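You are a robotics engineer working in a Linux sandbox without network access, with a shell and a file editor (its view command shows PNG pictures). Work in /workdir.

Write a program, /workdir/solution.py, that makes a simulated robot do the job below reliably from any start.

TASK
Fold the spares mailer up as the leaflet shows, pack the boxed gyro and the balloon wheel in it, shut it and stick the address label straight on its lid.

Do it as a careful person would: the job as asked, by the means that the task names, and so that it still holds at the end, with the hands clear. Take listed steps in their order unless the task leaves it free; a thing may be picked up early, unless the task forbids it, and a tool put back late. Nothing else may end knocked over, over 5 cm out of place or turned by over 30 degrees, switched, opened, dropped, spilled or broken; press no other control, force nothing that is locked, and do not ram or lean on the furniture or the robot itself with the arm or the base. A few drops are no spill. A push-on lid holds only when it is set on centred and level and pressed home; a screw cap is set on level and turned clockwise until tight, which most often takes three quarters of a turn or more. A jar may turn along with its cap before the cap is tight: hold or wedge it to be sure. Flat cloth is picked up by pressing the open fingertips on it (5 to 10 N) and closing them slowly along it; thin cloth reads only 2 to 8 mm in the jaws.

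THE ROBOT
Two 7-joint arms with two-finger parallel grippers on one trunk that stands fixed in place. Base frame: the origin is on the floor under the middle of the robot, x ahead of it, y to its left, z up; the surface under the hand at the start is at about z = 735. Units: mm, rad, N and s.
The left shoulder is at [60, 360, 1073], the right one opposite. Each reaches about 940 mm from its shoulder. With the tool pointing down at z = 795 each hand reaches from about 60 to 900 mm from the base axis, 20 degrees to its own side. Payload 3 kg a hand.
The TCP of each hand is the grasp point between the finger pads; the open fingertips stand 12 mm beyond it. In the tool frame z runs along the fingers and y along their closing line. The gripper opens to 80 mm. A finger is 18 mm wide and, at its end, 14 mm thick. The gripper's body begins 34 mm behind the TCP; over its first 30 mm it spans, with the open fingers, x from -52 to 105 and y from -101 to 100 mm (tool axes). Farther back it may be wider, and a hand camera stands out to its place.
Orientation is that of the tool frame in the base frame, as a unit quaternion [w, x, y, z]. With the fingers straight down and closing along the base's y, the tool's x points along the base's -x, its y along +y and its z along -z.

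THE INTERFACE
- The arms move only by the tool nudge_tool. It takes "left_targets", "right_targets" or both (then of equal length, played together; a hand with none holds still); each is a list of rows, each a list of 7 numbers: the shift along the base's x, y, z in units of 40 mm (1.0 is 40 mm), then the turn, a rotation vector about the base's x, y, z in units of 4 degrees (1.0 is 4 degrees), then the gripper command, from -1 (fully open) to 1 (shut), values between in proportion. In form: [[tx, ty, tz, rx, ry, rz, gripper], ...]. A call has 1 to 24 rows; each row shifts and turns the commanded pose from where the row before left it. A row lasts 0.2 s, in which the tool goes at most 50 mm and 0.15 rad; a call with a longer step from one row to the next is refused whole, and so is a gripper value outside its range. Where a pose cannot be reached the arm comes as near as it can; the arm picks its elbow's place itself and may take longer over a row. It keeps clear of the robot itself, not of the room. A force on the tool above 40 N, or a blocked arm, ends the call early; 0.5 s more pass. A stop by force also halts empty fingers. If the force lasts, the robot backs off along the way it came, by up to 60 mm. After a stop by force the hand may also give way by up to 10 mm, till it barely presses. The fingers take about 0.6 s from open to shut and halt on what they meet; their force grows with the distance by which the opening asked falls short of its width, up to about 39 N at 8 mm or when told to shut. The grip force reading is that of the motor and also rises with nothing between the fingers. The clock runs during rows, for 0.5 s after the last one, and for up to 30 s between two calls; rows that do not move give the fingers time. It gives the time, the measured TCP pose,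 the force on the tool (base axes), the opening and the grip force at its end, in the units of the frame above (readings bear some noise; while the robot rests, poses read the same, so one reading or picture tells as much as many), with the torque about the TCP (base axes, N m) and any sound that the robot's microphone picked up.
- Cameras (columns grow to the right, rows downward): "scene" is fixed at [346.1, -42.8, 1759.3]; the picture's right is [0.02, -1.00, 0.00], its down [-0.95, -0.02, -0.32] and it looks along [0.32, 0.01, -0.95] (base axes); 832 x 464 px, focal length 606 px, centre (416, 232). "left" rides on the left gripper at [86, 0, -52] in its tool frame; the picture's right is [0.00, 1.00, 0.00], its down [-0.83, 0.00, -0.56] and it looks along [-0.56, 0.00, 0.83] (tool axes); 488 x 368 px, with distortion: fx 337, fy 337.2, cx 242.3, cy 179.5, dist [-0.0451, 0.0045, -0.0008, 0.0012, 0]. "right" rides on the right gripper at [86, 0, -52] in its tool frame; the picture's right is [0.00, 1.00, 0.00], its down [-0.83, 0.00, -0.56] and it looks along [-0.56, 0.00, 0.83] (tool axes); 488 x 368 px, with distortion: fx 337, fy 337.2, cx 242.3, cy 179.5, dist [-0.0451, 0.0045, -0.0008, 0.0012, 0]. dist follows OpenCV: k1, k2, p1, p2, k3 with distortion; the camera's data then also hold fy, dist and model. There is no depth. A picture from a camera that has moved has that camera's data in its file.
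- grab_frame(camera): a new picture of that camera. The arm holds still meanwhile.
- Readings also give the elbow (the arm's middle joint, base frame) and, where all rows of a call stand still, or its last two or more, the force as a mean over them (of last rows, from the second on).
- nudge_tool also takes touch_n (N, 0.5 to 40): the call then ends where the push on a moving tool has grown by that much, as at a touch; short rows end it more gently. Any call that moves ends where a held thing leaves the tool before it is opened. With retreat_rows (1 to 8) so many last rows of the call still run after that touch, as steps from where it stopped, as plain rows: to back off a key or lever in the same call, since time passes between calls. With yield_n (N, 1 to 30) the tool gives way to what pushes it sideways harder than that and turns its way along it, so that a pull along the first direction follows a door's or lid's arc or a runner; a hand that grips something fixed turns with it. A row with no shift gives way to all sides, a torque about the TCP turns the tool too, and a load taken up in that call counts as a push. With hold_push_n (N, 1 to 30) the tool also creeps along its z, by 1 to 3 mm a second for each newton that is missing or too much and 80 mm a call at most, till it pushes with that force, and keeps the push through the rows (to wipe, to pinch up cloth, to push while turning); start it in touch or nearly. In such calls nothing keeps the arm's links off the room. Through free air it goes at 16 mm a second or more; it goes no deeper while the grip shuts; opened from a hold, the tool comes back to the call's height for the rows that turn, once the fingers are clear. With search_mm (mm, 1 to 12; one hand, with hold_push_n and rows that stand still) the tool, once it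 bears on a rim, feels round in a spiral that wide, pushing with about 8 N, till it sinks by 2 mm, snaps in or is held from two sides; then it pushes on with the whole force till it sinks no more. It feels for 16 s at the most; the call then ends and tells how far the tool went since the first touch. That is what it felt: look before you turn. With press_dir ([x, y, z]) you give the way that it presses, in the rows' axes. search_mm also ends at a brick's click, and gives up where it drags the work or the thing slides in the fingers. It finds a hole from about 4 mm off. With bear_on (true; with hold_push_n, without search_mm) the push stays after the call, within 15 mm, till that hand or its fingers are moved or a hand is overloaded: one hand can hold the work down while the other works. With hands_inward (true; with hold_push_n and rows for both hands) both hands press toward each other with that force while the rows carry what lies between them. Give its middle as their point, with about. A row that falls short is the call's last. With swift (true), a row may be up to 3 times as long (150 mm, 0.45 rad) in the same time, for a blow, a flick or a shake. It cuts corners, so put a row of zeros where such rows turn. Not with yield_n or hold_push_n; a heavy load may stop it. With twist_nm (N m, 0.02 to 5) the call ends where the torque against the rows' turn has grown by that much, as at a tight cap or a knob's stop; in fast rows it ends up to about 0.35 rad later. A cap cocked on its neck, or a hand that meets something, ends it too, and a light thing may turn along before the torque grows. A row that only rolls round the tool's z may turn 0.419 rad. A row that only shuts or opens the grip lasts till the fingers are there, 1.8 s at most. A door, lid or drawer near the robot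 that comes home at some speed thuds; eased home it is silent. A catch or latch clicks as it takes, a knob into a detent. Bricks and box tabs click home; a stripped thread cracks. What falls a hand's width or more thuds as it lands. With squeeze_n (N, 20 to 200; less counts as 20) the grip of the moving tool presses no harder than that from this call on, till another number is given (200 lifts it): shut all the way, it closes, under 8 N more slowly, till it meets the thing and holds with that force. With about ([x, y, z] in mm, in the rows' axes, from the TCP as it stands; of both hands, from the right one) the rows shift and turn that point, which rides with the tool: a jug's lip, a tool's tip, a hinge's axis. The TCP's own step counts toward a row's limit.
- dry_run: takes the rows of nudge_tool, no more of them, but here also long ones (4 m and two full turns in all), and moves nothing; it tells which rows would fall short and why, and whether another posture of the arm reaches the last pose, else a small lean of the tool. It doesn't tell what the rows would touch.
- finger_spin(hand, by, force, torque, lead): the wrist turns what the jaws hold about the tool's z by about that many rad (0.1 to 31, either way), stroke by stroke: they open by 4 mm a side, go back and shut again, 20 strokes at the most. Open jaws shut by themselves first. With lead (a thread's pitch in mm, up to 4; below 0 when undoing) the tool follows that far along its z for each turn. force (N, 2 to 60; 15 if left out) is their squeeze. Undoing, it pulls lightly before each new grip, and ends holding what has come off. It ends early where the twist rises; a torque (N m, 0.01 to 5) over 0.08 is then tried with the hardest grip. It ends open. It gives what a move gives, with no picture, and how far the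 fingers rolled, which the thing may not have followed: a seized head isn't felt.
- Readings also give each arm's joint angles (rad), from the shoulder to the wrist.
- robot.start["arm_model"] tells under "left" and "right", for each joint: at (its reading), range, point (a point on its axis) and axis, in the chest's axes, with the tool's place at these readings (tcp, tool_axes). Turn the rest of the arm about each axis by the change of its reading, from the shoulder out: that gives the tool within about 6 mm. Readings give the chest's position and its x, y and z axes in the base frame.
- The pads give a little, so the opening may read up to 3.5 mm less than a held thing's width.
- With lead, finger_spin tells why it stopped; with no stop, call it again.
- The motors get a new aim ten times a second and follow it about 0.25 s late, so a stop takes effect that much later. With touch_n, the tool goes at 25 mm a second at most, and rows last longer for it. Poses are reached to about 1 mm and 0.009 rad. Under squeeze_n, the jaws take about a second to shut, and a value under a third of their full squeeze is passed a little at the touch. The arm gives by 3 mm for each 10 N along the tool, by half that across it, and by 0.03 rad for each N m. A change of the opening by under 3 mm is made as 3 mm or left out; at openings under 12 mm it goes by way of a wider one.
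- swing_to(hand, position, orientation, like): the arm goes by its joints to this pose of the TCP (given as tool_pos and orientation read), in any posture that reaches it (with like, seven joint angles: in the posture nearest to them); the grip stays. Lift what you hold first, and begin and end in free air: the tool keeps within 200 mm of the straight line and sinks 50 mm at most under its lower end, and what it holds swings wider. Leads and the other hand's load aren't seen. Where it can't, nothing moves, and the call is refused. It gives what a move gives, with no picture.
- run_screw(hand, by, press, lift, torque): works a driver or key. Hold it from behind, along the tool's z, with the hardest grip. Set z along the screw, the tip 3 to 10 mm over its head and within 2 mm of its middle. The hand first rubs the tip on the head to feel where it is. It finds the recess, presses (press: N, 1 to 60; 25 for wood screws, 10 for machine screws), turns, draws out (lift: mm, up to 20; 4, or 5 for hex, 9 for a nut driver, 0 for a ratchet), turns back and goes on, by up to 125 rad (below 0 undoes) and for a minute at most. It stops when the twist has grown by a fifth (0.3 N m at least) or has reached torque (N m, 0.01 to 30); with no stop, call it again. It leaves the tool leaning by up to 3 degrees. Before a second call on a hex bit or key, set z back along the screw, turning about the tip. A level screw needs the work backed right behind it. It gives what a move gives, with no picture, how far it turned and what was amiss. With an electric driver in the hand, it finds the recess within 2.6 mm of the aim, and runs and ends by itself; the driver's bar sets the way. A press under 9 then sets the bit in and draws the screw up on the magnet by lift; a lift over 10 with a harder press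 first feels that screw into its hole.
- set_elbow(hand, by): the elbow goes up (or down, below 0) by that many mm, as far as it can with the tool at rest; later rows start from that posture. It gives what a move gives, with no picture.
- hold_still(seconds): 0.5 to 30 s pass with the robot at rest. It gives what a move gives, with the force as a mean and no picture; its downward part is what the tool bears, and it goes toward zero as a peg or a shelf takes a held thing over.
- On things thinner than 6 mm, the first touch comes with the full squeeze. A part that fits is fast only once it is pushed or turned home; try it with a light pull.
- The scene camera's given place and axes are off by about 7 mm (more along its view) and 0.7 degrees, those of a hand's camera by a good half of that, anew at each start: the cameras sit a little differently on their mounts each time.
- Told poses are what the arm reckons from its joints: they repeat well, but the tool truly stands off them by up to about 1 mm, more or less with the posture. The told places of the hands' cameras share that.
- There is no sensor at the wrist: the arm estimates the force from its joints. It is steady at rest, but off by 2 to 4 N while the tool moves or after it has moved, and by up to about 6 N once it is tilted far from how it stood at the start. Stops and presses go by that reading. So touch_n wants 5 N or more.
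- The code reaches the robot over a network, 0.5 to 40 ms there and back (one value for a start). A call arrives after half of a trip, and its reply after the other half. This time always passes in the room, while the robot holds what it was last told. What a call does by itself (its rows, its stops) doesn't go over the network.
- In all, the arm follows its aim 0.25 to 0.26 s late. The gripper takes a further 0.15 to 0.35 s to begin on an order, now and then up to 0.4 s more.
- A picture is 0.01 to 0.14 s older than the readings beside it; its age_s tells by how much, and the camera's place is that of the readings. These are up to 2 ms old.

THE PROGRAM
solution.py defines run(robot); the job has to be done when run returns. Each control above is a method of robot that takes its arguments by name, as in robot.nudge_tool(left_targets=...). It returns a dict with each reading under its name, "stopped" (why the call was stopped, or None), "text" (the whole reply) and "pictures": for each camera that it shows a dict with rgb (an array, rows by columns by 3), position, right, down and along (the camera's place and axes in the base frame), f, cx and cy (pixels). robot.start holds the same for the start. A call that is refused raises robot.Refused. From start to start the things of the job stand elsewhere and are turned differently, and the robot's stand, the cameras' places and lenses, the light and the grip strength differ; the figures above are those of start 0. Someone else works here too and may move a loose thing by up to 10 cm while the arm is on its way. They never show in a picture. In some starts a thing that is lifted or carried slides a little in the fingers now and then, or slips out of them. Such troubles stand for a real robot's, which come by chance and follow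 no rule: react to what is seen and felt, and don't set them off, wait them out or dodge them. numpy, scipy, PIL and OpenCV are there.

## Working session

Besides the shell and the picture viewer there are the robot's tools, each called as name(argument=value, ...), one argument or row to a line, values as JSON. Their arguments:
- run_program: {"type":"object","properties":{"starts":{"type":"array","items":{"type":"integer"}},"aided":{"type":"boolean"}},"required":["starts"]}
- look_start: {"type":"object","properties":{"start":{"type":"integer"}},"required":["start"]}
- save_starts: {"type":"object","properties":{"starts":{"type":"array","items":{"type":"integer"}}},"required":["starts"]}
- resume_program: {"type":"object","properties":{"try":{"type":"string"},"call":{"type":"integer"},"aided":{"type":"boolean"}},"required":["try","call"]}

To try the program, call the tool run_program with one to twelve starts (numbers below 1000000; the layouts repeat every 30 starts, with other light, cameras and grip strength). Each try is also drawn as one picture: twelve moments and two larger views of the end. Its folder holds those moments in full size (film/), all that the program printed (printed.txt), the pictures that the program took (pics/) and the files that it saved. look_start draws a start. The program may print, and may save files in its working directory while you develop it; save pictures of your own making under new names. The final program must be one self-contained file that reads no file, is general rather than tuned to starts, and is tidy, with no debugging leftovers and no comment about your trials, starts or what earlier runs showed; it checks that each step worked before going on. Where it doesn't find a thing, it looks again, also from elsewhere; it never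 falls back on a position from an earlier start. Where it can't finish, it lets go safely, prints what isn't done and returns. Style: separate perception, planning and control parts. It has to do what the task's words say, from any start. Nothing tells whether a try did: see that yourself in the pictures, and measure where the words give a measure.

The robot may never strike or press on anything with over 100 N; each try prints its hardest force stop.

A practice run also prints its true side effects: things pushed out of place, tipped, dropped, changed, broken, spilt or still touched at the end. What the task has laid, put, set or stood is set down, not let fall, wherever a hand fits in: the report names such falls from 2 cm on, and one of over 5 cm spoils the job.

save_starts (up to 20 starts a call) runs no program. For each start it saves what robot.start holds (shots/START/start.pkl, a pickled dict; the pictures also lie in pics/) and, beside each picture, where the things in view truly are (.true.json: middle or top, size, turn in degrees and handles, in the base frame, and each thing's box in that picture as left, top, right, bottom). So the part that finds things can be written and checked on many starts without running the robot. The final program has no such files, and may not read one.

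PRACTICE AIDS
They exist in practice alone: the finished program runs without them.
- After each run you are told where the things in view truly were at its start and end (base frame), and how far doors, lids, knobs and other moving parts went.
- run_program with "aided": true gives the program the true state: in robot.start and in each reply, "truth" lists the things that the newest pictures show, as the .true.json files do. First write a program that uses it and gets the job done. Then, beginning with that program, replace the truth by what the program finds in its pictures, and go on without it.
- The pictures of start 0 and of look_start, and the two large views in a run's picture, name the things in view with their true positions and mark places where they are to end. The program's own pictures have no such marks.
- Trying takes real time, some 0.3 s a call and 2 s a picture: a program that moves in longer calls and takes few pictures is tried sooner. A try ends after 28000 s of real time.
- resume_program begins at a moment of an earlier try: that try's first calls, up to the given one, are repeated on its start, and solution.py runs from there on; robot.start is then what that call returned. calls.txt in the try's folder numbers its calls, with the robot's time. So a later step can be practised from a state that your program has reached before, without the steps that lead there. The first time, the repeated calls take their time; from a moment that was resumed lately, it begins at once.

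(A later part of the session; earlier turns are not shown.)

```bash
cd /workdir; sed -n 1,420p src/f_job.py
```

```text
# ----------------------------------------------------------------------- job

WORK_AREA = ((430, 900), (-650, 650))
STATION_FROM_BOARD = -118
SIDE_PANELS = ("front ear", "back ear", "outer", "top", "inner")
LOCKED_TOP = 60.3
HOLDING_FORCE = 16
TRIES = 3


class Job:
    """The steps of the job, each with the look or the feel that shows it has worked.

    The right arm works with its elbow out, which keeps its wrist bent and the arms apart. The left
    one has a shelf beside it and keeps its elbow up.
    """

    def __init__(self, robot):
        self.arms = Arms(robot)
        self.mounts = {camera: np.zeros(len(Fit.MOUNT_SPREAD)) for camera in HANDS}
        self.box = {}
        self.packed = []
        self.station = None

    def steps(self):
        return [
            ("finding the things", self.survey),
            ("placing the blank", self.place_blank),
            ("raising the back wall", self.raise_back_wall),
            ("creasing the back wall", self.crease_back_wall),
            ("raising the front wall", self.raise_front_wall),
            ("taking it in the left hand", self.hold_for_right_side),
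            ("folding the right ears", lambda: self.fold_ears("right")),
            ("locking the right wall", lambda: self.lock_side_wall("right")),
            ("taking it in the right hand", self.hold_for_left_side),
            ("folding the left ears", lambda: self.fold_ears("left")),
            ("locking the left wall", lambda: self.lock_side_wall("left")),
            ("letting go of the tray", self.leave_tray),
            ("packing the gyro", lambda: self.pack(GYRO, 45)),
            ("packing the wheel", lambda: self.pack(WHEEL, 52)),
            ("creasing the wings", self.crease_wings),
            ("shutting the lid", self.shut_lid),
            ("peeling the label", self.peel_label),
            ("sticking the label on", self.stick_label),
        ]

    # looking

    def plan(self, kind, hand, *more):
        return kind(Frame.of(self.box), hand, *more)

    def look(self, *hands):
        self.arms.wait(0.5)
        return [View(hand, self.arms.shoot(hand), self.mounts) for hand in hands]

    def look_from(self, poses):
        self.arms.move_both({hand: Leg(pose) for hand, pose in poses.items()})
        return self.look(*poses)

    def look_around(self, hands, *places):
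        """Views of the mailer from some of a LookPlan's places."""
        return [view for place in places
                for view in self.look_from({hand: place(self.plan(LookPlan, hand)) for hand in hands})]

    def track(self, views, loose=(), reach=12):
        """Bring the mailer's state up to date; loose gives the creases whose angles are in doubt."""
        spread = {"x": 8, "y": 8, "yaw": 3, **dict(loose)}
        fit = Fit(MAILER, self.box, spread, views, reach)
        if fit.support() < 0.4:
            refits = [Fit(MAILER, guess, spread, views, 20) for guess in nearby(self.box)]
            fit = max(fit, *refits, key=Fit.support)
        if fit.support() < 0.3:
            raise Trouble("the mailer is not where or how it should be")
        self.box = fit.state

    def track_blank(self, views):
        self.box = search(MAILER, views, around(self.box, 130))[0]
        self.track(views)

    def swing_elbow(self, hand, swivel, place=LookPlan.aloft):
        pose = place(self.plan(LookPlan, hand))
        self.arms.move(hand, Leg(pose))
        self.arms.swing(hand, pose, swivel)

    def straighten_left_arm(self):
        """Unwind the left shoulder, with the elbow upright or, where the shelf is near, a little inward."""
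        self.swing_elbow("left", np.interp(self.box["y"], (-100, -20), (ELBOW_IN, 0)), LookPlan.overhead)

    # the flat blank

    def survey(self):
        front = Frame.on_board(565, 0)
        views = []
        for poses in zip(*(LookPlan(front, hand).overviews() for hand in HANDS)):
            views += self.look_from(dict(zip(HANDS, poses)))
            blank, score = search(MAILER, views, WORK_AREA)
            if score > 0.3:
                break
        else:
            raise Trouble("the mailer was not found")
        self.box = blank
        for poses in zip(*(self.plan(LookPlan, hand).calibration() for hand in HANDS)):
            views += self.look_from(dict(zip(HANDS, poses)))
        fit = Fit(MAILER, blank, {"x": 20, "y": 20, "yaw": 5}, views, 20, HANDS)
        board = find(BOARD, views, around(blank, 200))
        if fit.support() < 0.5 or board is None:
            raise Trouble("the mailer and its board could not be made out")
        self.box, self.station = fit.state, Frame.of(board).moved((STATION_FROM_BOARD, 0, 0))

    def place_blank(self):
        """Push the blank until its front wall overhangs the board, where a finger gets under it."""
        for _ in range(2 * TRIES):
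            u, v, _ = self.station.local(Frame.of(self.box).origin)
            if abs(v) > 30:
                hand = "left" if v > 0 else "right"
                self.arms.move(hand, *self.plan(PushPlan, hand).inward(abs(v), self.station))
            elif -10 < u < 6 and abs(self.box["yaw"] - self.station.state()["yaw"]) < 3:
                return
            else:
                self.push_lengthwise(self.station.moved((0, v, 0)))
            self.track_blank(self.look_around(HANDS, LookPlan.corner))
        raise Trouble("the blank would not slide into place")

    def push_lengthwise(self, goal):
        plans = {hand: self.plan(PushPlan, hand) for hand in HANDS}
        self.arms.move_both({hand: plans[hand].hover(goal) for hand in HANDS})
        self.arms.wait(0.5)
        if Fit(MAILER, self.box, {"x": 1, "y": 1}, self.look(*HANDS), 3).support() < 0.3:
            self.arms.move_both({hand: Leg(plans[hand].hover(goal).poses[0]) for hand in HANDS})
            return
        for legs in zip(*(plans[hand].lengthwise(goal) for hand in HANDS)):
            self.arms.move_both(dict(zip(HANDS, legs)))

    def raise_back_wall(self):
        arms = self.arms
        self.swing_elbow("right", ELBOW_MIDWAY)
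        arms.turn_elbow("right", ELBOW_OUT)
        front, rear = self.plan(BackWallPlan, "right"), self.plan(BackWallPlan, "left")
        arms.move_both({"right": front.to_front_edge(), "left": rear.to_pin()})
        arms.turn_elbow("right", ELBOW_OUT)
        arms.move("left", rear.pin())
        arms.bear_down("left", 23)
        arms.move("right", *front.lift_base())
        arms.wait(5)
        arms.move("right", front.lower_base())
        arms.move_both({"right": front.around_base(), "left": rear.unpin()})
        arms.move("right", *front.tip_base_down())
        self.box["back"] = 48
        self.track(self.look(*HANDS), {"back": 8, "lid": 3}, 20)
        if self.box["back"] < 30:
            raise Trouble("the back wall did not come up")

    def crease_back_wall(self):
        """Card springs back, so the wall is folded far over to come to rest upright."""
        arms = self.arms
        for _ in range(TRIES):
            front, rear = self.plan(BackWallPlan, "right"), self.plan(BackWallPlan, "left")
            arms.turn_elbow("right", ELBOW_OUT)
            arms.move_both({"right": front.to_base(), "left": rear.to_rear()})
            arms.move("right", front.hold_base())
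            arms.bear_down("right", 23)
            with suppress(Blocked):
                arms.move("left", *rear.overfold())
                for angle in (165, 170):
                    if arms.force("left") < 30:
                        arms.move("left", rear.overfold_to(angle))
                        arms.wait(1)
            arms.wait(9)
            arms.move("left", *rear.release())
            arms.move("right", front.off_base())
            self.box.update({"back": 89, "lid": -23, "left back ear": -30, "right back ear": -30})
            self.track(self.look(*HANDS), {"back": 5, "lid": 10, "left back ear": 10, "right back ear": 10})
            if self.box["back"] > 81:
                return
            arms.move("left", rear.around_lid())
        raise Trouble("the back wall does not stay upright")

    # the tray

    def raise_front_wall(self):
        arms = self.arms
        for _ in range(TRIES):
            holder, lifter = self.plan(FrontWallPlan, "left"), self.plan(FrontWallPlan, "right")
            arms.turn_elbow("right", ELBOW_OUT)
            angle = max(self.box.get("front", 0) - 6, 0)
            arms.move_both({"right": lifter.to_edge(angle), "left": holder.to_base()})
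            arms.move("left", holder.hold_base())
            arms.bear_down("left", 28)
            pinched = False
            with suppress(Blocked):
                arms.move("right", *lifter.raise_wall(angle))
                arms.bear_down("left", 14)
                pinched = arms.pinch("right", 1)
            arms.move("left", holder.off_base())
            if pinched:
                self.box["front"] = 90
                self.slide_box("right", 0, 0)
                return
            arms.move("right", *lifter.let_go())
            self.box["front"] = 25
            self.track(self.look_around(HANDS, LookPlan.corner), {"front": 20, "lid": 5})
        raise Trouble("the front wall does not come up")

    def slide_box(self, holder, u, v):
        """The hand that holds the front wall slides the box to u, v from the station and presses it down."""
        self.box.update(self.station.moved((u, v, 0)).state())
        self.arms.move(holder, *self.plan(FrontWallPlan, holder).slide())
        self.arms.bear_down(holder, HOLDING_FORCE)

    def hand_over(self, hand):
        self.arms.move(hand, self.plan(FrontWallPlan, hand).take())
        if not self.arms.pinch(hand, 1):
            raise Trouble("the front wall is not between the fingers")
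        self.arms.move(OTHER[hand], *self.plan(FrontWallPlan, OTHER[hand]).let_go())

    def hold_for_right_side(self):
        self.hand_over("left")
        self.slide_box("left", 0, 0)

    def hold_for_left_side(self):
        """The left wrist stays bent without the elbow going far out if the box stands farther off."""
        self.arms.turn_elbow("right", ELBOW_OUT)
        self.hand_over("right")
        x, y, _ = self.station.origin
        self.slide_box("right", np.clip(np.interp(y, (-150, 0), (640, 680)) - x, 0, 150), -80)
        if self.arms.swivel("left") < 8:
            self.swing_elbow("left", ELBOW_UP)

    def fold_ears(self, hand):
        arms = self.arms
        self.track(self.look_around([hand], LookPlan.beside, LookPlan.corner), {"lid": 5, "back": 2})
        ears = {f"{hand} back ear": SideWallPlan.back_ear, f"{hand} front ear": SideWallPlan.front_ear}
        standing_out = list(ears)
        for _ in range(TRIES):
            plan = self.plan(SideWallPlan, hand)
            arms.turn_elbow(hand, {"left": ELBOW_UP, "right": ELBOW_OUT}[hand])
            try:
                if f"{hand} back ear" in standing_out:
                    arms.move(hand, *plan.hook_back_ear())
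                arms.turn_elbow(hand, {"left": ELBOW_MIDWAY, "right": ELBOW_OUT}[hand])
                for ear in standing_out:
                    fold, leave = ears[ear](plan)
                    arms.move(hand, *fold)
                    arms.wait(6)
                    arms.move(hand, *leave)
                arms.move(hand, *plan.right_back_wall())
            except Blocked:
                arms.move(hand, plan.away_from(arms.aim[hand]))
                arms.bear_down(OTHER[hand], HOLDING_FORCE)
            self.box.update({"back": 90, **dict.fromkeys(ears, 93)})
            views = self.look_around([hand], LookPlan.corner)
            self.track(views, reach=6)
            standing_out = [ear for ear in ears if flap_angle(self.box, ear, views) < 70]
            if not standing_out:
                return
        raise Trouble(f"the {standing_out[0]} does not stay folded in")

    def lock_side_wall(self, hand):
        arms = self.arms
        arms.turn_elbow(hand, {"left": ELBOW_UP, "right": ELBOW_OUT}[hand])
        arms.move(hand, *self.plan(SideWallPlan, hand).raise_wall())
        for _ in range(TRIES):
            plan = self.plan(SideWallPlan, hand)
            sunk = False
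            with suppress(Blocked):
                arms.move(hand, *plan.pinch_wall())
                sunk = self.sink_tabs(hand, plan)
            arms.move(hand, plan.leave_wall())
            self.box.update({f"{hand} {panel}": 90 for panel in SIDE_PANELS})
            views = self.look_around([hand], LookPlan.corner)
            if sunk and stands_upright(self.box, f"{hand} outer", views):
                self.track(views, reach=6)
                return
            arms.move(hand, *plan.gather_wall())
        raise Trouble(f"the {hand} wall does not lock")

    def sink_tabs(self, hand, plan):
        """Work the tabs of a rolled wall into their slots; its top then lies level with the other walls.

        The wall has given way at one or the other of its two top creases. In the one case its tabs
        go in when it is pushed down between the jaws, in the other when they are swept over the slots.
        """
        arms = self.arms
        for _ in range(TRIES):
            if not arms.pinch(hand, 3, slack=6):
                return False
            v, _ = plan.palm_at(arms.reached(hand))
            arms.bear_down(OTHER[hand], HOLDING_FORCE)
            with suppress(Blocked):
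                arms.move(hand, plan.pinched_wall(v, 54), squeeze_n=20)
                arms.bear_down(hand, 32)
                arms.wait(3)
            with suppress(Blocked):
                arms.move(hand, *plan.sweep_tabs(v), squeeze_n=200)
                arms.bear_down(hand, 30)
                arms.wait(2)
                if plan.palm_at(arms.reached(hand))[1] < LOCKED_TOP:
                    return True
            arms.move(hand, plan.ease_off(v))
        return False

    def leave_tray(self):
        self.swing_elbow("left", ELBOW_IN)
        self.slide_box("right", 0, 5)
        self.arms.move("right", *self.plan(FrontWallPlan, "right").let_go())
        views = self.look_around(HANDS, LookPlan.corner, LookPlan.beside)
        self.track(views, {"lid": 5})
        for hand in HANDS:
            if not stands_upright(self.box, f"{hand} outer", views):
                raise Trouble(f"the {hand} wall has sprung open")

    # the contents

    def locate(self, shape, hand, z=0.0):
        """Look for a thing on the hand's side of the box, from one place after another."""
        views, beside = [], self.box["y"] + SIDE[hand] * np.array([110, 620])
        for pose in LookPlan(self.station, hand).side_views():
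            views += self.look_from({hand: pose})
            state = find(shape, views, (WORK_AREA[0], sorted(beside)), z)
            if state is not None:
                return state
        raise Trouble(f"the {shape.name} was not found")

    def hover_over(self, shape, hand, plan_for, z=0.0):
        """Bring a hand over a thing, following it until it is seen to lie still there; returns its state."""
        state = self.locate(shape, hand, z)
        for _ in range(2 * TRIES):
            self.arms.move(hand, plan_for(state).hover())
            self.arms.wait(0.5)
            seen = find(shape, self.look(hand), around(state, 40), z)
            if seen is None:
                self.arms.lift(hand, CARD_Z + 160)
                state = self.locate(shape, hand, z)
            elif apart(seen, state) < 5:
                return seen
            else:
                state = seen
        raise Trouble(f"the {shape.name} does not stay in one place")

    def pack(self, shape, width):
        arms, hand, box = self.arms, "left", Frame.of(self.box)
        taken = [box.local(Frame.of(state).origin)[1] for state in self.packed]
        v = 38 if taken and taken[0] < 0 else -36

        def plan_for(state):
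            return self.plan(PackPlan, hand, shape, state)

        for _ in range(TRIES + 1):
            plan = plan_for(self.hover_over(shape, hand, plan_for))
            arms.move(hand, plan.descend(), touch_n=15)
            arms.grip(hand, SHUT, squeeze_n=40)
            arms.wait(0.5)
            if abs(arms.width(hand) - width) < 6:
                with suppress(Slipped):
                    arms.move(hand, plan.carry(v), carrying=True)
                    arms.move(hand, plan.set_down(v), touch_n=12)
            arms.grip(hand, max(arms.width(hand), width) + 11, squeeze_n=200)
            arms.lift(hand, CARD_Z + 120)
            for place in (LookPlan.above, LookPlan.above_aslant):
                seen = find(shape, self.look_around([hand], place), around(self.box, 75), CARD)
                if seen is not None and np.all(np.abs(box.local(Frame.of(seen).origin)[:2]) < (45, 80)):
                    self.packed.append(seen)
                    return
        raise Trouble(f"the {shape.name} could not be put in")

    # the lid

    def crease_wing(self, hand):
        """Fold a wing onto the lid and pinch the two together."""
        plan = self.plan(LidPlan, hand)
        for _ in range(TRIES):
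            self.arms.move(hand, *plan.fold_wing(), Leg(plan.pinch_wing()))
            if self.arms.pinch(hand, 2, slack=3):
                return
            self.arms.move(hand, *plan.leave_wing())
        raise Trouble(f"the {hand} wing does not fold over")

    def crease_wings(self):
        """One hand steadies the lid while the other one folds; the right hand ends holding the tuck flap bent."""
        arms = self.arms
        self.straighten_left_arm()
        self.track(self.look_around(HANDS, LookPlan.beside), {"lid": 5})
        left, right = self.plan(LidPlan, "left"), self.plan(LidPlan, "right")
        rise = 180 - self.box["back"] - self.box["lid"]
        arms.turn_elbow("right", ELBOW_MIDWAY)
        arms.move_both({"left": left.beside_wing(), "right": right.over_flap(rise)})
        arms.move("right", *right.pinch_flap(rise), right.stand_lid(rise))
        self.crease_wing("left")
        loosen, leave = right.leave_flap()
        arms.move("right", loosen)
        arms.move("left", Leg(left.pinch_wing(lower=6), step=GENTLE))
        arms.move("right", leave, Leg(right.beside_wing().poses[-1]))
        arms.turn_elbow("right", ELBOW_UP)
        self.crease_wing("right")
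        arms.wait(5)
        arms.move("right", *right.leave_wing())
        arms.turn_elbow("right", ELBOW_LOW)
        arms.move("right", right.to_flap())
        arms.turn_elbow("right", ELBOW_OUT)
        arms.move("right", *right.fold_flap())
        arms.move("left", *left.leave_wing())
        self.box.update({"lid": -4, "tuck": 107, "left wing": 103, "right wing": 103})

    def shut_lid(self):
        arms = self.arms
        self.track(self.look_around(["left"], LookPlan.beside, LookPlan.corner), {"lid": 3})
        left, right = self.plan(LidPlan, "left"), self.plan(LidPlan, "right")
        arms.move("left", *left.hold_side_wall())
        arms.bear_down("left", 18)
        arms.move("right", *right.guide_flap_in(), *right.push_lid_home())
        arms.wait(2)
        arms.move("right", right.leave_lid())
        arms.move("left", left.leave_side_wall())
        self.box.update({"lid": 91, "tuck": 88})
        self.check_lid()

    def check_lid(self):
        views = self.look_around(HANDS, LookPlan.corner, LookPlan.across)
```

```bash
cd /workdir; sed -n 420,520p src/f_job.py; cat build.py
```

```text
        views = self.look_around(HANDS, LookPlan.corner, LookPlan.across)
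        self.track(views)
        if lid_gap(self.box, views) > 0.08:
            raise Trouble("the lid does not stay shut")

    # the label

    def peel_label(self):
        arms, hand = self.arms, "right"

        def plan_for(state):
            return LabelPlan(Frame.of({**state, "z": 0}), hand)

        self.straighten_left_arm()
        arms.move("left", Leg(self.plan(LookPlan, "left").behind()))
        for _ in range(TRIES):
            state = self.hover_over(LABEL, hand, plan_for, LABEL_Z)
            plan = plan_for(state)
            arms.turn_elbow(hand, ELBOW_OUT)
            arms.move(hand, plan.approach())
            arms.wait(0.5)
            seen = find(LABEL, self.look(hand), around(state, 20), LABEL_Z)
            if seen is not None and apart(seen, state) < 7:
                arms.move(hand, plan.reach())
                with suppress(Blocked):
                    arms.move(hand, plan.grasp())
                arms.wait(1)
                arms.move(hand, *plan.peel())
                if find(LABEL, self.look(hand), around(state, 20), LABEL_Z) is None:
                    return
            arms.lift(hand, CARD_Z + 190)
        raise Trouble("the label does not come off its feeder")

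    def label_in_hand(self):
        """How the label sits between the right hand's fingers, as the left hand's camera shows it."""
        plan, views = self.plan(LabelPlan, "right"), []
        self.arms.move("right", plan.over_lid())
        for place in (LookPlan.behind, LookPlan.behind_aslant):
            views += self.look_around(["left"], place)
            fit = Fit(HeldLabel(plan.tips(*plan.OVER_LID)), plan.HELD_TRUE,
                      {"along": 8, "across": 8, "turn": 8, "droop": 4}, views, 20)
            if fit.support() > 0.6:
                return fit.state
        raise Trouble("the label is not between the fingers")

    def label_on_lid(self):
        box = Frame.of(self.box)
        guess = {**box.moved((0, -LabelPlan.PLACE, 0)).state(), "z": LabelPlan.LID_TOP - 2}
        views = []
        for place in (LookPlan.above, LookPlan.above_aslant):
            views += self.look_around(["left"], place)
            fit = Fit(LABEL, guess, {"x": 10, "y": 10, "yaw": 8}, views, 20)
            if fit.support() > 0.5:
                return fit.state
        raise Trouble("the label does not lie on the lid")

    def stick_label(self):
        """The left hand holds the laid part down while the glued end is drawn off the right one's finger."""
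        arms = self.arms
        left, right = self.plan(LabelPlan, "left"), self.plan(LabelPlan, "right", self.label_in_hand())
        arms.move("right", *right.lay())
        arms.move("left", *left.hold_down())
        arms.move("right", *right.release())
        arms.move("left", left.lift_off())
        arms.move("right", right.withdraw())
        laid = LabelPlan(Frame.of({**self.label_on_lid(), "z": 0}), "left")
        for u in (34, 11, -11, -34):
            arms.move("left", *laid.dab(u))
        yaw = self.label_on_lid()["yaw"]
        self.check_lid()
        if abs(yaw - self.box["yaw"]) > 5:
            raise Trouble("the label lies askew")

    def give_up(self):
        """Let go where the hands are and lift them clear."""
        for hand in HANDS:
            try:
                self.arms.grip(hand, min(self.arms.width(hand) + 40, OPEN), squeeze_n=200)
                self.arms.lift(hand, CARD_Z + 250)
            except Trouble as trouble:
                print(f"The {hand} hand could not be lifted clear: {trouble}.")


def run(robot):
    job = Job(robot)
    steps = job.steps()
    for index, (name, step) in enumerate(steps):
        try:
            step()
        except Trouble as trouble:
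            print(f"Stopped while {name}: {trouble}.")
            print("Not done:", ", ".join(name for name, _ in steps[index:]))
            job.give_up()
            return
    print("The mailer is packed, shut and labelled.")
# usage: build.py final | dev [stop step] | resume RUNDIR step [stop step]
import sys,glob,pickle,base64
a=sys.argv[1:]; s=''.join(open(f).read() for f in sorted(glob.glob('/workdir/src/*.py')))
if a[0]!='final':
    s+=open('/workdir/dev/hooks.py').read(); stop=None; res='None'
    if a[0]=='resume':
        d=glob.glob('/workdir/runs/'+a[1]+'/**/dev.pkl',recursive=True)[0]; S=pickle.load(open(d,'rb'))['states']; k=[n for n in S if a[2] in n][0]
        res='pickle.loads(base64.b64decode(%r))'%base64.b64encode(S[k]); print('resume',k,'call',pickle.loads(S[k])['n']); stop=a[3] if len(a)>3 else None
    elif len(a)>1: stop=a[1]
    s+='_STOP=%r\n_RESUME=%s\n'%(stop,res)
compile(s,'solution.py','exec'); open('/workdir/solution.py','w').write(s)
```

```bash
cd /workdir; cat src/e_plan.py
```

```text
# ------------------------------------------------------------------ planning

DOWN = np.diag([-1.0, 1.0, -1.0])
PALM = 34.0
ELBOW_LOW, ELBOW_OUT, ELBOW_MIDWAY, ELBOW_UP, ELBOW_IN = 80, 60, 38, 18, -5


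class Plan:
    """Poses of one hand in a frame, mirrored so that v counts toward the hand's own side."""

    def __init__(self, frame, hand):
        self.frame, self.hand, self.side = frame, hand, SIDE[hand]

    def at(self, u, v, z, opening, spin=0, back=0, out=0, point=(0, 0, 12)):
        """The pose that puts a point of the tool at u, v, z.

        From pointing down with its camera toward the robot, the hand spins its camera to its own
        side, then leans away from the robot (back) and to its own side (out).
        """
        side = self.side
        axes = self.frame.axes @ rot_x(-side * out) @ rot_y(back) @ rot_z(-side * spin) @ DOWN
        offset = axes @ (point[0], side * point[1], point[2])
        return Pose(self.frame.point((u, side * v, z)) - offset, axes, opening)

    def shifted(self, pose, u, v, z):
        return pose._replace(position=pose.position + self.frame.axes @ (u, self.side * v, z))


class LookPlan(Plan):
    """Places for a hand's camera."""

    def overviews(self):
        return [self.at(-10, 190, 380, OPEN, back=15), self.at(90, 150, 380, OPEN, back=15),
                self.at(10, 200, 330, OPEN, back=10, out=-20), self.at(-50, 170, 300, OPEN, back=20)]

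    def calibration(self):
        return [self.at(70, 190, 260, OPEN, 90, out=-15), self.corner(),
                self.at(-10, 140, 260, OPEN, back=15)]

    def side_views(self):
        return [self.at(60, 320, 280, OPEN, back=10), self.at(130, 330, 330, OPEN, back=10, out=-15),
                self.at(-30, 230, 330, OPEN, back=5), self.at(60, 280, 300, OPEN, 90)]

    def aloft(self):
        return self.at(0, 230, 270, OPEN, 40)

    def overhead(self):
        return self.at(0, 20, 230, OPEN, 40)

    def corner(self):
        return self.at(-20, 190, 170, OPEN, 40)

    def beside(self):
        return self.at(10, 210, 190, OPEN, 90)

    def across(self):
        return self.at(0, 135, 190, OPEN, 90)

    def above(self):
        return self.at(-20, 0, 170, OPEN, back=8)

    def above_aslant(self):
        return self.at(-15, 25, 185, OPEN, 35, 8)

    def behind(self):
        return self.at(90, 70, 200, OPEN, 150)

    def behind_aslant(self):
        return self.at(60, 100, 190, OPEN, 120)


class PushPlan(Plan):
    """Sliding the flat blank with shut fingertips against its edges."""

    def _tip(self, edge, gap, z):
        return self.at(edge * (66 + gap), 185, z, SHUT, spin=-90)

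    def edge_toward(self, goal):
        """1 if this side has to be pushed on its rear edge to reach the goal, -1 for its front edge."""
        return 1 if goal.local(self.frame.point((0, self.side * 185, 0)))[0] > -3 else -1

    def hover(self, goal):
        return Leg(self._tip(self.edge_toward(goal), 8, 120), self._tip(self.edge_toward(goal), 8, 50))

    def lengthwise(self, goal):
        edge, end = self.edge_toward(goal), PushPlan(goal, self.hand)
        return [Leg(self._tip(edge, 8, 4), step=15),
                Leg(self._tip(edge, 8, -1.5), self._tip(edge, 0, -1.5), step=GENTLE),
                Leg(end._tip(edge, 0, -1.5), step=5), Leg(end._tip(edge, 5, 0), end._tip(edge, 5, 120))]

    def inward(self, distance, station):
        """Push on the side wall's end or, if the hand would come near the feeder there, on the front ear."""
        near = max(station.local(self.frame.point((u, self.side * v, 0)))[0] for u, v in ((0, 345), (27, 260)))
        u, touch = (-25, 237) if near < 74 else (-80, 162)

        def tip(v, z):
            return self.at(u, touch + v, z, SHUT)
        return [Leg(tip(9, 120), tip(9, 4)), Leg(tip(9, -1.5), tip(-3, -1.5), step=GENTLE),
                Leg(tip(-distance, -1.5), step=5), Leg(tip(5 - distance, 0), tip(5 - distance, 120))]


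class BackWallPlan(Plan):
    """Creasing the back wall: one hand works from the front and one from the rear."""

    def _pin(self, z):
        return self.at(101, 60, z, SHUT, 180, 25, 10, (7, -10, 12))

    def to_pin(self):
        return Leg(self.at(90, 150, 120, SHUT, 60), self._pin(60), self._pin(6))

    def pin(self):
        return Leg(self._pin(-6), step=GENTLE)

    def unpin(self):
        return Leg(self.at(110, 70, 40, SHUT, 180, 15, 10), self.at(150, 120, 200, SHUT, 180),
                   self.at(205, 160, 205, OPEN, 165))

    def to_front_edge(self):
        return Leg(self.at(-105, 90, 120, SHUT, 15), self.at(-140, 75, 30, SHUT, 15, -8, -12),
                   self.at(-140, 75, -15, SHUT, 15, -14, -12))

    def _under_base(self, angle):
        v, out = np.interp(angle, (45, 90), (75, 84)), np.interp(angle, (20, 60, 100), (-12, 14, 26))
        radius, u, along = (170.5, 56.5, -10) if angle < 66 else (148, 55, 12)
        return self.at(u - radius * cos(angle), v, radius * sin(angle), SHUT, 15, -24, out, (-9, 9, along))

    def lift_base(self):
        return [Leg(self.shifted(self._under_base(0), -10, 0, -7), *map(self._under_base, (0, 2, 4, 7, 10, 14, 20)),
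                    step=8),
                Leg(*map(self._under_base, range(30, 81, 10))), Leg(*map(self._under_base, (90, 103)))]

    def lower_base(self):
        return Leg(*map(self._under_base, (90, 80, 70, 60, 50, 45)))

    def _over_base(self, u, z):
        return self.at(u, 40, z, SHUT, back=-5)

    def around_base(self):
        return Leg(self.at(-97, 65, 97, SHUT, 10, -15), self._over_base(-108, 172), self._over_base(-40, 175))

    def tip_base_down(self):
        """Laying the base flat again raises the back wall and the lid."""
        arc = [self._over_base(56.5 - 150 * cos(a), 150 * sin(a) + 4) for a in (60, 50, 40, 30, 20, 10, 3)]
        return [Leg(*arc, step=20), self.off_base()]

    def _on_base(self, z):
        return self.at(-48, 0, z, OPEN, back=-20, point=(7, 0, 12))

    def to_base(self):
        return Leg(self._on_base(40), self._on_base(6))

    def hold_base(self):
        return Leg(self._on_base(-6), step=GENTLE)

    def off_base(self):
        return Leg(self.at(-70, 20, 50, OPEN, back=-15), self.at(-70, 150, 170, OPEN, 40))

    def _behind(self, u, z, back, spin=180, v=99, out=10):
        return self.at(u, v, z, OPEN, spin, back, out, (-9, 46, 12))

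    def _on_wall(self, angle):
        return self._behind(56.5 + 46 * cos(angle) + 1.5 * sin(angle), 46 * sin(angle) - 1.5 * cos(angle),
                            25, 180, np.interp(angle, (100, 125), (99, 78)),
                            np.interp(angle, (105, 135), (10, 2)))

    def around_lid(self):
        return Leg(self.at(205, 200, 240, OPEN, 160))

    def to_rear(self):
        return Leg(self._behind(228, 170, 0, 160, 105), self._behind(228, 40, 0, 160, 105))

    def overfold(self):
        return [Leg(self._behind(195, 35, 5, 170), self._behind(150, 35, 18), self._behind(100, 42, 25),
                    self._on_wall(80), self._on_wall(90), step=22),
                Leg(*map(self._on_wall, (100, 110, 120, 135)), step=6),
                Leg(*map(self._on_wall, (145, 150, 155, 160)), step=2.5)]

    def overfold_to(self, angle):
        return Leg(self._on_wall(angle), step=GENTLE)

    def release(self):
        return [Leg(*map(self._on_wall, (135, 125, 110, 95)), step=12),
                Leg(self._behind(110, 50, 20), self._behind(160, 80, 10), step=20),
                Leg(self.at(185, 170, 260, OPEN, 180), self.at(70, 220, 240, OPEN, 90))]


class FrontWallPlan(Plan):
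    """Raising the front wall, and holding the box by it."""

    GRIP_AT = {"left": 80, "right": 68}

    def _on_base(self, z):
        return self.at(-10, 85, z, OPEN, -12)

    def to_base(self):
        return Leg(self.at(-10, 150, 220, OPEN, -12), self._on_base(100), self._on_base(5))

    def hold_base(self):
        return Leg(self._on_base(-6), step=GENTLE)

    def off_base(self):
        return Leg(self.at(-10, 120, 90, OPEN, -12), self.at(-30, 170, 130, OPEN, 40))

    def _at_edge(self, angle):
        return self.at(-56.5 - 57.5 * cos(angle), self.GRIP_AT[self.hand], 57.5 * sin(angle), 44, 90, -24,
                       np.interp(angle, (45, 70), (-8, 0)), (0, -22, 0))

    def to_edge(self, angle):
        above = self.at(-110, self.GRIP_AT[self.hand], 45 + angle, 44, 90, -12, -8)
        return Leg(self.at(-100, 80, 120, 44, 90), above, self.shifted(self._at_edge(angle), -8, 0, 20))

    def astride(self, opening, z=30.0):
        return self.at(-56.5 + 0.03 * z, self.GRIP_AT[self.hand], z, opening, 90, 2)

    def raise_wall(self, angle):
        """Lift the wall by its edge from this angle on; the box gives way a little to the rear."""
        angles = [angle] + [a for a in (5, 10, 20, 30, 45, 60, 75) if a > angle]
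        return [Leg(self.shifted(self._at_edge(angle), -6, 0, 0), step=15),
                Leg(*map(self._at_edge, angles), self.shifted(self.astride(44), 4, 0, 0), step=8),
                Leg(*(self.shifted(self.astride(opening), 4, 0, 0) for opening in (30, 16)))]

    def take(self):
        return Leg(self.at(-60, 140, 110, 40, 90), self.astride(40, 80), self.astride(40))

    def slide(self):
        return [Leg(self.astride(SHUT, 30.5), step=10), Leg(self.astride(SHUT, 28), step=GENTLE)]

    def let_go(self):
        return [Leg(self.astride(40, 28)), Leg(self.astride(40, 90), self.at(-50, 190, 130, OPEN, 90))]


class SideWallPlan(Plan):
    """Folding in the two ears of one side, then rolling its wall over them into the slots."""

    EAR_OVERFOLD = 158

    def _hook(self, u, v, opening=OPEN, raised=0):
        return self.at(u, v, np.interp(u, (30, 97), (22, 30)), opening, 90,
                       np.interp(u, (50, 97), (0, -11)), 30, (0, opening / 2, 12 + raised))

    def _back_ear(self, angle, z=None):
        z = np.interp(angle, (100, 125, 150), (35, 22, 12)) if z is None else z
        along = np.interp(angle, (70, 95), (0, 12))
        return self.at(58 - 42 * sin(angle) + 1.5 * cos(angle), 95 + 42 * cos(angle) + 1.5 * sin(angle),
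                       z + 0.85 * (12 - along), OPEN, 0, np.interp(angle, (20, 90), (-30, -22)), 0,
                       (np.interp(angle, (80, 100), (9, -9)), -53, along))

    def _front_ear(self, angle):
        return self.at(-56.5 + 35 * sin(angle) - 1.5 * cos(angle), 95 + 35 * cos(angle) + 1.5 * sin(angle),
                       25, OPEN, 0, np.interp(angle, (70, 110), (-8, 4)), 0,
                       (np.interp(angle, (80, 100), (-9, 9)), -53, 12))

    def hook_back_ear(self):
        """Creasing the back wall has bent its ears backward; a finger pulls one forward again."""
        hooked = self._hook(55, 137, 50)
        return [Leg(self._hook(97, 150, raised=70), self._hook(97, 138), step=30),
                Leg(self._hook(55, 137), hooked, hooked, hooked, self._hook(20, 134, 50), step=15),
                Leg(self._hook(35, 137, 50), self._hook(40, 150, 50, 45), self.at(10, 215, 70, OPEN, 10, 5),
                    step=30)]

    def back_ear(self):
        """The legs that fold the back ear far over, and those that leave it."""
        start = self._back_ear(8)
        fold = [Leg(self.shifted(start, -25, 40, 25), self.shifted(start, 0, 25, 0), start, step=30),
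                Leg(*map(self._back_ear, (25, 40, 55, 70, 80, 90, 100)), step=20),
                Leg(*map(self._back_ear, np.linspace(100, self.EAR_OVERFOLD, 6)[1:]), step=8)]
        arc = [self._back_ear(angle, 12) for angle in (140, 125, 110, 95)]
        return fold, [Leg(*arc, self.shifted(arc[-1], -5, 25, 0), step=12),
                      Leg(self.shifted(self._back_ear(70), -10, 40, 10))]

    def front_ear(self):
        start = self._front_ear(0)
        fold = [Leg(self.shifted(start, 40, 35, 55)),
                Leg(self.shifted(start, 20, 35, 0), self.shifted(start, -8, 35, 0),
                    self.shifted(start, -8, 0, 0), step=30),
                Leg(*map(self._front_ear, np.linspace(0, self.EAR_OVERFOLD, 13)), step=20)]
        arc = [self._front_ear(angle) for angle in (140, 125, 110, 95, 80, 70)]
        return fold, [Leg(*arc, self.shifted(arc[-1], 10, 30, 10), step=20)]

    def away_from(self, pose):
        return Leg(self.shifted(pose, -10, 5, 60), self.shifted(pose, -20, 70, 90), step=15)

    def right_back_wall(self):
        """Dragging the top of the back ear forward stands the back wall fully upright."""
        def tip(u, z):
            return self.at(u, 93, z, SHUT, back=-15, point=(9, 0, 12))
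        return [Leg(tip(34, 80), tip(39, 64)), Leg(tip(38, 56.5), tip(26, 51.5), tip(22, 51.5), step=2),
                Leg(tip(21, 62), step=4), Leg(tip(0, 85))]

    def _finger(self, v, z, out, opening=SHUT, face=13):
        """The inner finger's tip at v, z: its outer face, or with face=0 its pad."""
        return self.at(0, v, z, opening, out=out, point=(0, -opening / 2 - face, 12))

    def raise_wall(self):
        """Lift the wall by its end, stand it up and turn its inner half in over the ears."""
        curl = [(216.5, 3, 0), (215, 10, 8), (212.5, 19, 16), (207, 29, 22), (200, 36, 25), (178, 38, 25),
                (170, 52, 25)]
        arc = [self._finger(95 + 46 * cos(a), 61 + 46 * sin(a), 25, np.interp(a, (130, 165), (OPEN, 60)))
               for a in (105, 120, 135, 150, 165)]
        return [Leg(self._finger(227, 60, 0), self._finger(227, 4, 0)),
                Leg(self._finger(227, -2, 0), self._finger(217, -2, 0), step=GENTLE),
                Leg(*(self._finger(*place) for place in curl), step=5),
                Leg(self._finger(158, 70, 25), self._finger(140, 86, 25), self._finger(120, 97, 25), step=10),
                Leg(self._finger(120, 97, 25, OPEN), self._finger(97, 103, 25, OPEN), step=8),
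                Leg(*arc, step=10)]

    def gather_wall(self):
        """The outer finger stands a wall up again that has sprung open; the inner one passes over it."""
        def outer_finger(v, z, out):
            return self.at(0, v, z, 30 + out, out=out, point=(0, 15 + out / 2, 12))
        return [Leg(outer_finger(185, 100, 40), outer_finger(185, 38, 50)),
                Leg(*(outer_finger(101, 37, out) for out in (50, 45, 40, 35, 30)), step=8)]

    def _astride(self, z, opening, v=94.5):
        return self.at(0, v, z, opening)

    def pinch_wall(self):
        """The inner finger rolls the inner half down against the ears."""
        return [Leg(self._finger(50, 59, 25, 55, 0), step=10),
                Leg(self._finger(53, 38, 20, 49.5, 0), self._finger(68, 24, 8, 32, 0), step=5),
                Leg(self._astride(24, 22, 90), self._astride(18, 22, 90), step=2),
                Leg(self._astride(18, SHUT, 93), self._astride(18, SHUT))]

    def palm_at(self, pose):
        """The palm's v and z."""
        _, v, z = self.frame.local(pose.position + pose.axes @ (0, 0, -PALM))
        return self.side * v, z

    def pinched_wall(self, v, z):
        return Leg(self.at(0, v, z, SHUT, point=(0, 0, -PALM)), step=GENTLE)

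    def sweep_tabs(self, v):
        """With the palm on the wall's top, one finger sweeps the tabs over their slots."""
        def palm(z, out):
            return self.at(0, v, z, 36, out=out, point=(0, -13, -PALM))
        return [Leg(palm(66, 15), step=10), Leg(palm(54, 15), step=1),
                Leg(palm(51, 0), palm(51, -8), step=GENTLE, turn=1.5),
                Leg(palm(51, -20), step=GENTLE, turn=0.8), Leg(palm(50, -1), step=GENTLE, turn=3)]

    def ease_off(self, v):
        return Leg(self.at(0, v, 64, 36, point=(0, -13, -PALM)), self.at(0, v, 64, 22, point=(0, 0, -PALM)), step=3)

    def leave_wall(self):
        return Leg(self._astride(25, 36), self._astride(90, 60))


class PackPlan(Plan):
    """Carrying a thing from the board into the box; the frame is the box's."""

    def __init__(self, frame, hand, shape, state):
        super().__init__(frame, hand)
        self.thing = Plan(Frame.on_board(state["x"], state["y"]), hand)
        self.u, self.v, _ = self.frame.local(self.thing.frame.origin) * (1, self.side, 1)
        if shape is GYRO:
            self.spin = (110 - state["yaw"]) % 180 - 20
        else:
            self.spin = 0 if self.v > 220 else 90

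    def over_thing(self, z, opening=OPEN):
        return self.thing.at(0, 0, z, opening, self.spin)

    def hover(self):
        return Leg(self.over_thing(150), self.over_thing(60))

    def descend(self):
        return Leg(self.over_thing(25), self.over_thing(4), step=12)

    def carry(self, v):
        """Low over the board and wide of the lid's wing, then up and over the wall."""
        lifted = self.over_thing(30, SHUT)
        return Leg(lifted, self.shifted(lifted, 0, max(265 - self.v, 0), 0), self.at(-5, 265, 30, SHUT),
                   self.at(-5, 215, 78, SHUT), self.at(2, v, 78, SHUT), self.at(2, v, 35, SHUT), step=30)

    def set_down(self, v):
        return Leg(self.at(2, v, 15.5, SHUT), step=4)


class LidPlan(Plan):
    """Creasing the wings and the tuck flap, and shutting the lid.

    rise is the lid's angle above its shut place.
    """

    UPRIGHT = 95
    TUCKED = 112

    def __init__(self, frame, hand):
        super().__init__(frame, hand)
        self.lid = Plan(frame.moved((HALF_BASE, 0, WALL), rot_y(self.UPRIGHT - 90)), hand)

    def _flap(self, rise, opening, above=0):
        return self.at(HALF_BASE - LID * cos(rise), 40, WALL + LID * sin(rise) + 22 + above, opening, 90)

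    def over_flap(self, rise):
        return Leg(self.at(30, 170, 260, OPEN, 90), self._flap(rise, OPEN, 50))

    def pinch_flap(self, rise):
        return [Leg(self._flap(rise, OPEN), step=20), Leg(self._flap(rise, SHUT))]

    def stand_lid(self, rise):
        return Leg(*(self._flap(a, SHUT) for a in np.linspace(rise, self.UPRIGHT, 4)[1:]), step=8)

    def leave_flap(self):
        return [Leg(self._flap(self.UPRIGHT, 60)),
                Leg(self._flap(self.UPRIGHT, 60, 50), self.at(70, 170, 235, 66, 90, out=20))]

    def _wing(self, angle, beside=0, behind=0):
        radius = np.interp(angle, (0, 45, 80, 100, 170), (35, 35, 44, 33, 30))
        ahead = radius * sin(angle) - 1.5 * cos(angle) - behind
        opening = 66 if angle <= 100 else 2 * ahead - 3
        return self.lid.at(-ahead, 87 + radius * cos(angle) + 1.5 * sin(angle) + beside,
                           np.interp(angle, (30, 110), (72, 56)), opening, 90, 0,
                           np.interp(angle, (20, 110), (48, 66)),
                           (-9, -opening / 2 - np.interp(angle, (80, 100), (14, 0)), 12))

    def beside_wing(self):
        return Leg(self.at(30, 230, 170, 66, 80, out=20), self._wing(0, 65, 22))

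    def fold_wing(self):
        return [Leg(self._wing(0, 45, 22), self._wing(0, 0, 22), step=30),
                Leg(*map(self._wing, (0, 15, 30, 45, 60, 80, 100)), step=14),
                Leg(*map(self._wing, range(110, 161, 10)), step=8)]

    def pinch_wing(self, lower=0):
        return self.lid.at(-1.5, 57, 56 - lower, SHUT, 90, 0, 66, (-9, 0, 12))

    def leave_wing(self):
        return [Leg(*map(self._wing, (160, 145, 130, 115, 100)), self._wing(100, 25), step=8),
                Leg(self._wing(100, 70))]

    @staticmethod
    def _on_flap(rise, tuck, radius):
        """The flap's crease, and a point on the flap's outer face, as u and z."""
        crease = np.array([HALF_BASE - LID * cos(rise), WALL + LID * sin(rise)])
        slope = rise - tuck
        return crease, crease + [1.5 * sin(slope) - radius * cos(slope), 1.5 * cos(slope) + radius * sin(slope)]

    def _tuck(self, tuck):
        u, z = self._on_flap(self.UPRIGHT, tuck, 35)[1]
        face = np.interp(self.UPRIGHT - tuck, (-10, 10), (0, 14))
        return self.at(u, 25, z, 70, 90, point=(0, -35 - face, 12))

    def _straddle(self, rise, tuck, radius, back, slack=0):
        """One fingertip on the flap and the other on the lid, which holds the crease between them."""
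        crease, (u, z) = self._on_flap(rise, tuck, radius)
        normal = np.array([sin(rise), cos(rise)])
        opening = ((crease - (u, z)) @ normal + 1.5) / (normal @ (cos(back), -sin(back))) + slack
        return self.at(u, 25, z, opening, 90, back, point=(0, -opening / 2, 12))

    def to_flap(self):
        return Leg(self.at(75, 150, 240, 70, 90, out=15), self.shifted(self._tuck(0), 15, 40, 45))

    def fold_flap(self):
        return [Leg(self.shifted(self._tuck(0), 15, 0, 0)),
                Leg(*map(self._tuck, (0, 20, 40, 60, 75, 90, 105, self.TUCKED)), step=12),
                Leg(*(self._straddle(self.UPRIGHT, self.TUCKED, 35, 0, slack)
                      for slack in (30, 22, 14, 6, 2)), step=6)]

    def _on_side_wall(self, depth):
        return self.at(0, 99.5 - 0.27 * depth, 59.5 - depth, 70, 90, out=38, point=(-2, 0, 12))

    def hold_side_wall(self):
        return [Leg(self.at(0, 170, 130, 70, 90, out=38), self._on_side_wall(-35), self._on_side_wall(-8),
                    step=25), Leg(self._on_side_wall(9), step=GENTLE)]

    def leave_side_wall(self):
        return Leg(self._on_side_wall(-40), step=10)

    def guide_flap_in(self):
        stages = [(85, 110, 35, -2), (65, 110, 35, -10), (47, 112, 35, -18), (40, 114, 35, -20),
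                  (34, 116, 34, -21), (29, 116, 33, -22), (25, 116, 30, -22), (21, 114, 27, -22)]
        return [Leg(self._straddle(*stage), step=8) for stage in stages]

    def _on_lid(self, rise, back=-5, opening=76):
        radius = np.interp(rise, (5, 20), (76, 72))
        return self.at(HALF_BASE - radius * cos(rise) + 1.5 * sin(rise), 25,
                       WALL + radius * sin(rise) + 1.5 * cos(rise), opening, 90, back, 0, (0, opening / 2, 12))

    def push_lid_home(self):
        """The rear fingertip stays on the lid while the front one lets the flap go and moves over the wall."""
        stages = [(20, -19, 44), (18.5, -16, 49), (17, -14, 54), (15, -12, 60), (12.5, -10, 66), (10, -7, 71)]
        return [Leg(*(self._on_lid(*stage) for stage in stages), self._on_lid(5), step=2),
                Leg(*map(self._on_lid, (0, -3)), step=GENTLE)]

    def leave_lid(self):
        return Leg(self._on_lid(10), self._on_lid(30), step=8)


class LabelPlan(Plan):
    """Peeling the label off its feeder (in the label's frame) and laying it on the lid (in the box's).

    held tells how the label has slid and turned between the fingers, which the hand makes up for.
    """

    PLACE = 20
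    LID_TOP = 60
    LAID = 58
    OVER_LID = (-10, PLACE, 150)
    HELD_TRUE = {"along": 0.0, "across": 0.0, "turn": 0.0, "droop": 6.0}

    def __init__(self, frame, hand, held=HELD_TRUE):
        super().__init__(frame, hand)
        self.held = held

    def tips(self, u, v, z):
        """The frame between the fingertips, with x along the label and z across its face."""
        slanted = self.frame.moved((u, self.side * v, z), rot_y(45) @ rot_z(-self.held["turn"]))
        return slanted.moved((-self.held["along"], -self.held["across"], 0))

    def _pinch(self, u, v, z, opening):
        return Plan(self.tips(u, v, z), self.hand).at(0, 0, 0, opening, 90, -90)

    def hover(self):
        return Leg(self.at(-20, 20, 200, 40, 90))

    def approach(self):
        return Leg(self.at(-60, 30, 190, 40, 90, -15), self._pinch(-85, 0, 130, 40),
                   self._pinch(-65, 0, LABEL_Z + 4, 40))

    def reach(self):
        return Leg(self._pinch(-45, 0, LABEL_Z + 5, 40), self._pinch(-27, 0, LABEL_Z + 7, 40), step=8)

    def grasp(self):
        return Leg(self._pinch(-27, 0, LABEL_Z + 12, SHUT))

    def peel(self):
        arc = [self._pinch(s - 21 - (s + 10) * cos(52), 0, LABEL_Z + (s + 10) * sin(52), SHUT)
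               for s in (15, 30, 45, 60, 72)]
        return [Leg(*arc, step=4), Leg(self._pinch(-20, 0, 170, SHUT), step=10)]

    def over_lid(self):
        return Leg(self._pinch(*self.OVER_LID, SHUT), step=20)

    def _laying(self, laid, opening=SHUT):
        free = HeldLabel.OVERHANG - laid
        return self._pinch(45 - laid - free * cos(47), self.PLACE, self.LID_TOP + free * sin(47), opening)

    def lay(self):
        return [Leg(self._pinch(-4, self.PLACE, self.LID_TOP + 70, SHUT), step=20),
                Leg(self._pinch(-4, self.PLACE, self.LID_TOP + 59, SHUT), step=3),
                Leg(*map(self._laying, (10, 20, 30, 40, 50, self.LAID)), step=3)]

    def release(self):
        end = self._laying(self.LAID, 12)
        return [Leg(self.shifted(end, 4, 0, 4)),
                Leg(self.shifted(end, -3, 0, 3), self.shifted(end, -22, 0, 3), step=2),
                Leg(self.shifted(end, -40, 0, 8), step=3), Leg(self.at(-60, 50, 130, 12, 90, -30), step=13)]

    def withdraw(self):
        return Leg(self.at(-30, 150, 190, OPEN, 90, -15), self.at(0, 230, 220, OPEN, 90))

    def _on_label(self, depth):
        spot = Plan(self.frame.moved((21, 12 - self.PLACE, self.LID_TOP), rot_z(-45)), self.hand)
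        return spot.at(0, -0.3 * depth, -depth, SHUT, 90, out=45, point=(9, 0, 12))

    def hold_down(self):
        spot = self._on_label(0)
        return [Leg(self.shifted(spot, 50, 60, 90), self.shifted(spot, 15, 15, 25), self._on_label(-6), step=25),
                Leg(self._on_label(7), step=GENTLE)]

    def lift_off(self):
        spot = self._on_label(0)
        return Leg(self.shifted(spot, 15, 15, 25), self.shifted(spot, 30, 150, 100), step=25)

    def dab(self, u):
        """Both fingertips press one stretch of the label on; the frame is the laid label's."""
        def tips(height):
            return self.at(u, 0, self.LID_TOP + height, 30)
        return [Leg(tips(15), tips(3), step=15), Leg(tips(-5), step=GENTLE), Leg(tips(15), step=10)]
```

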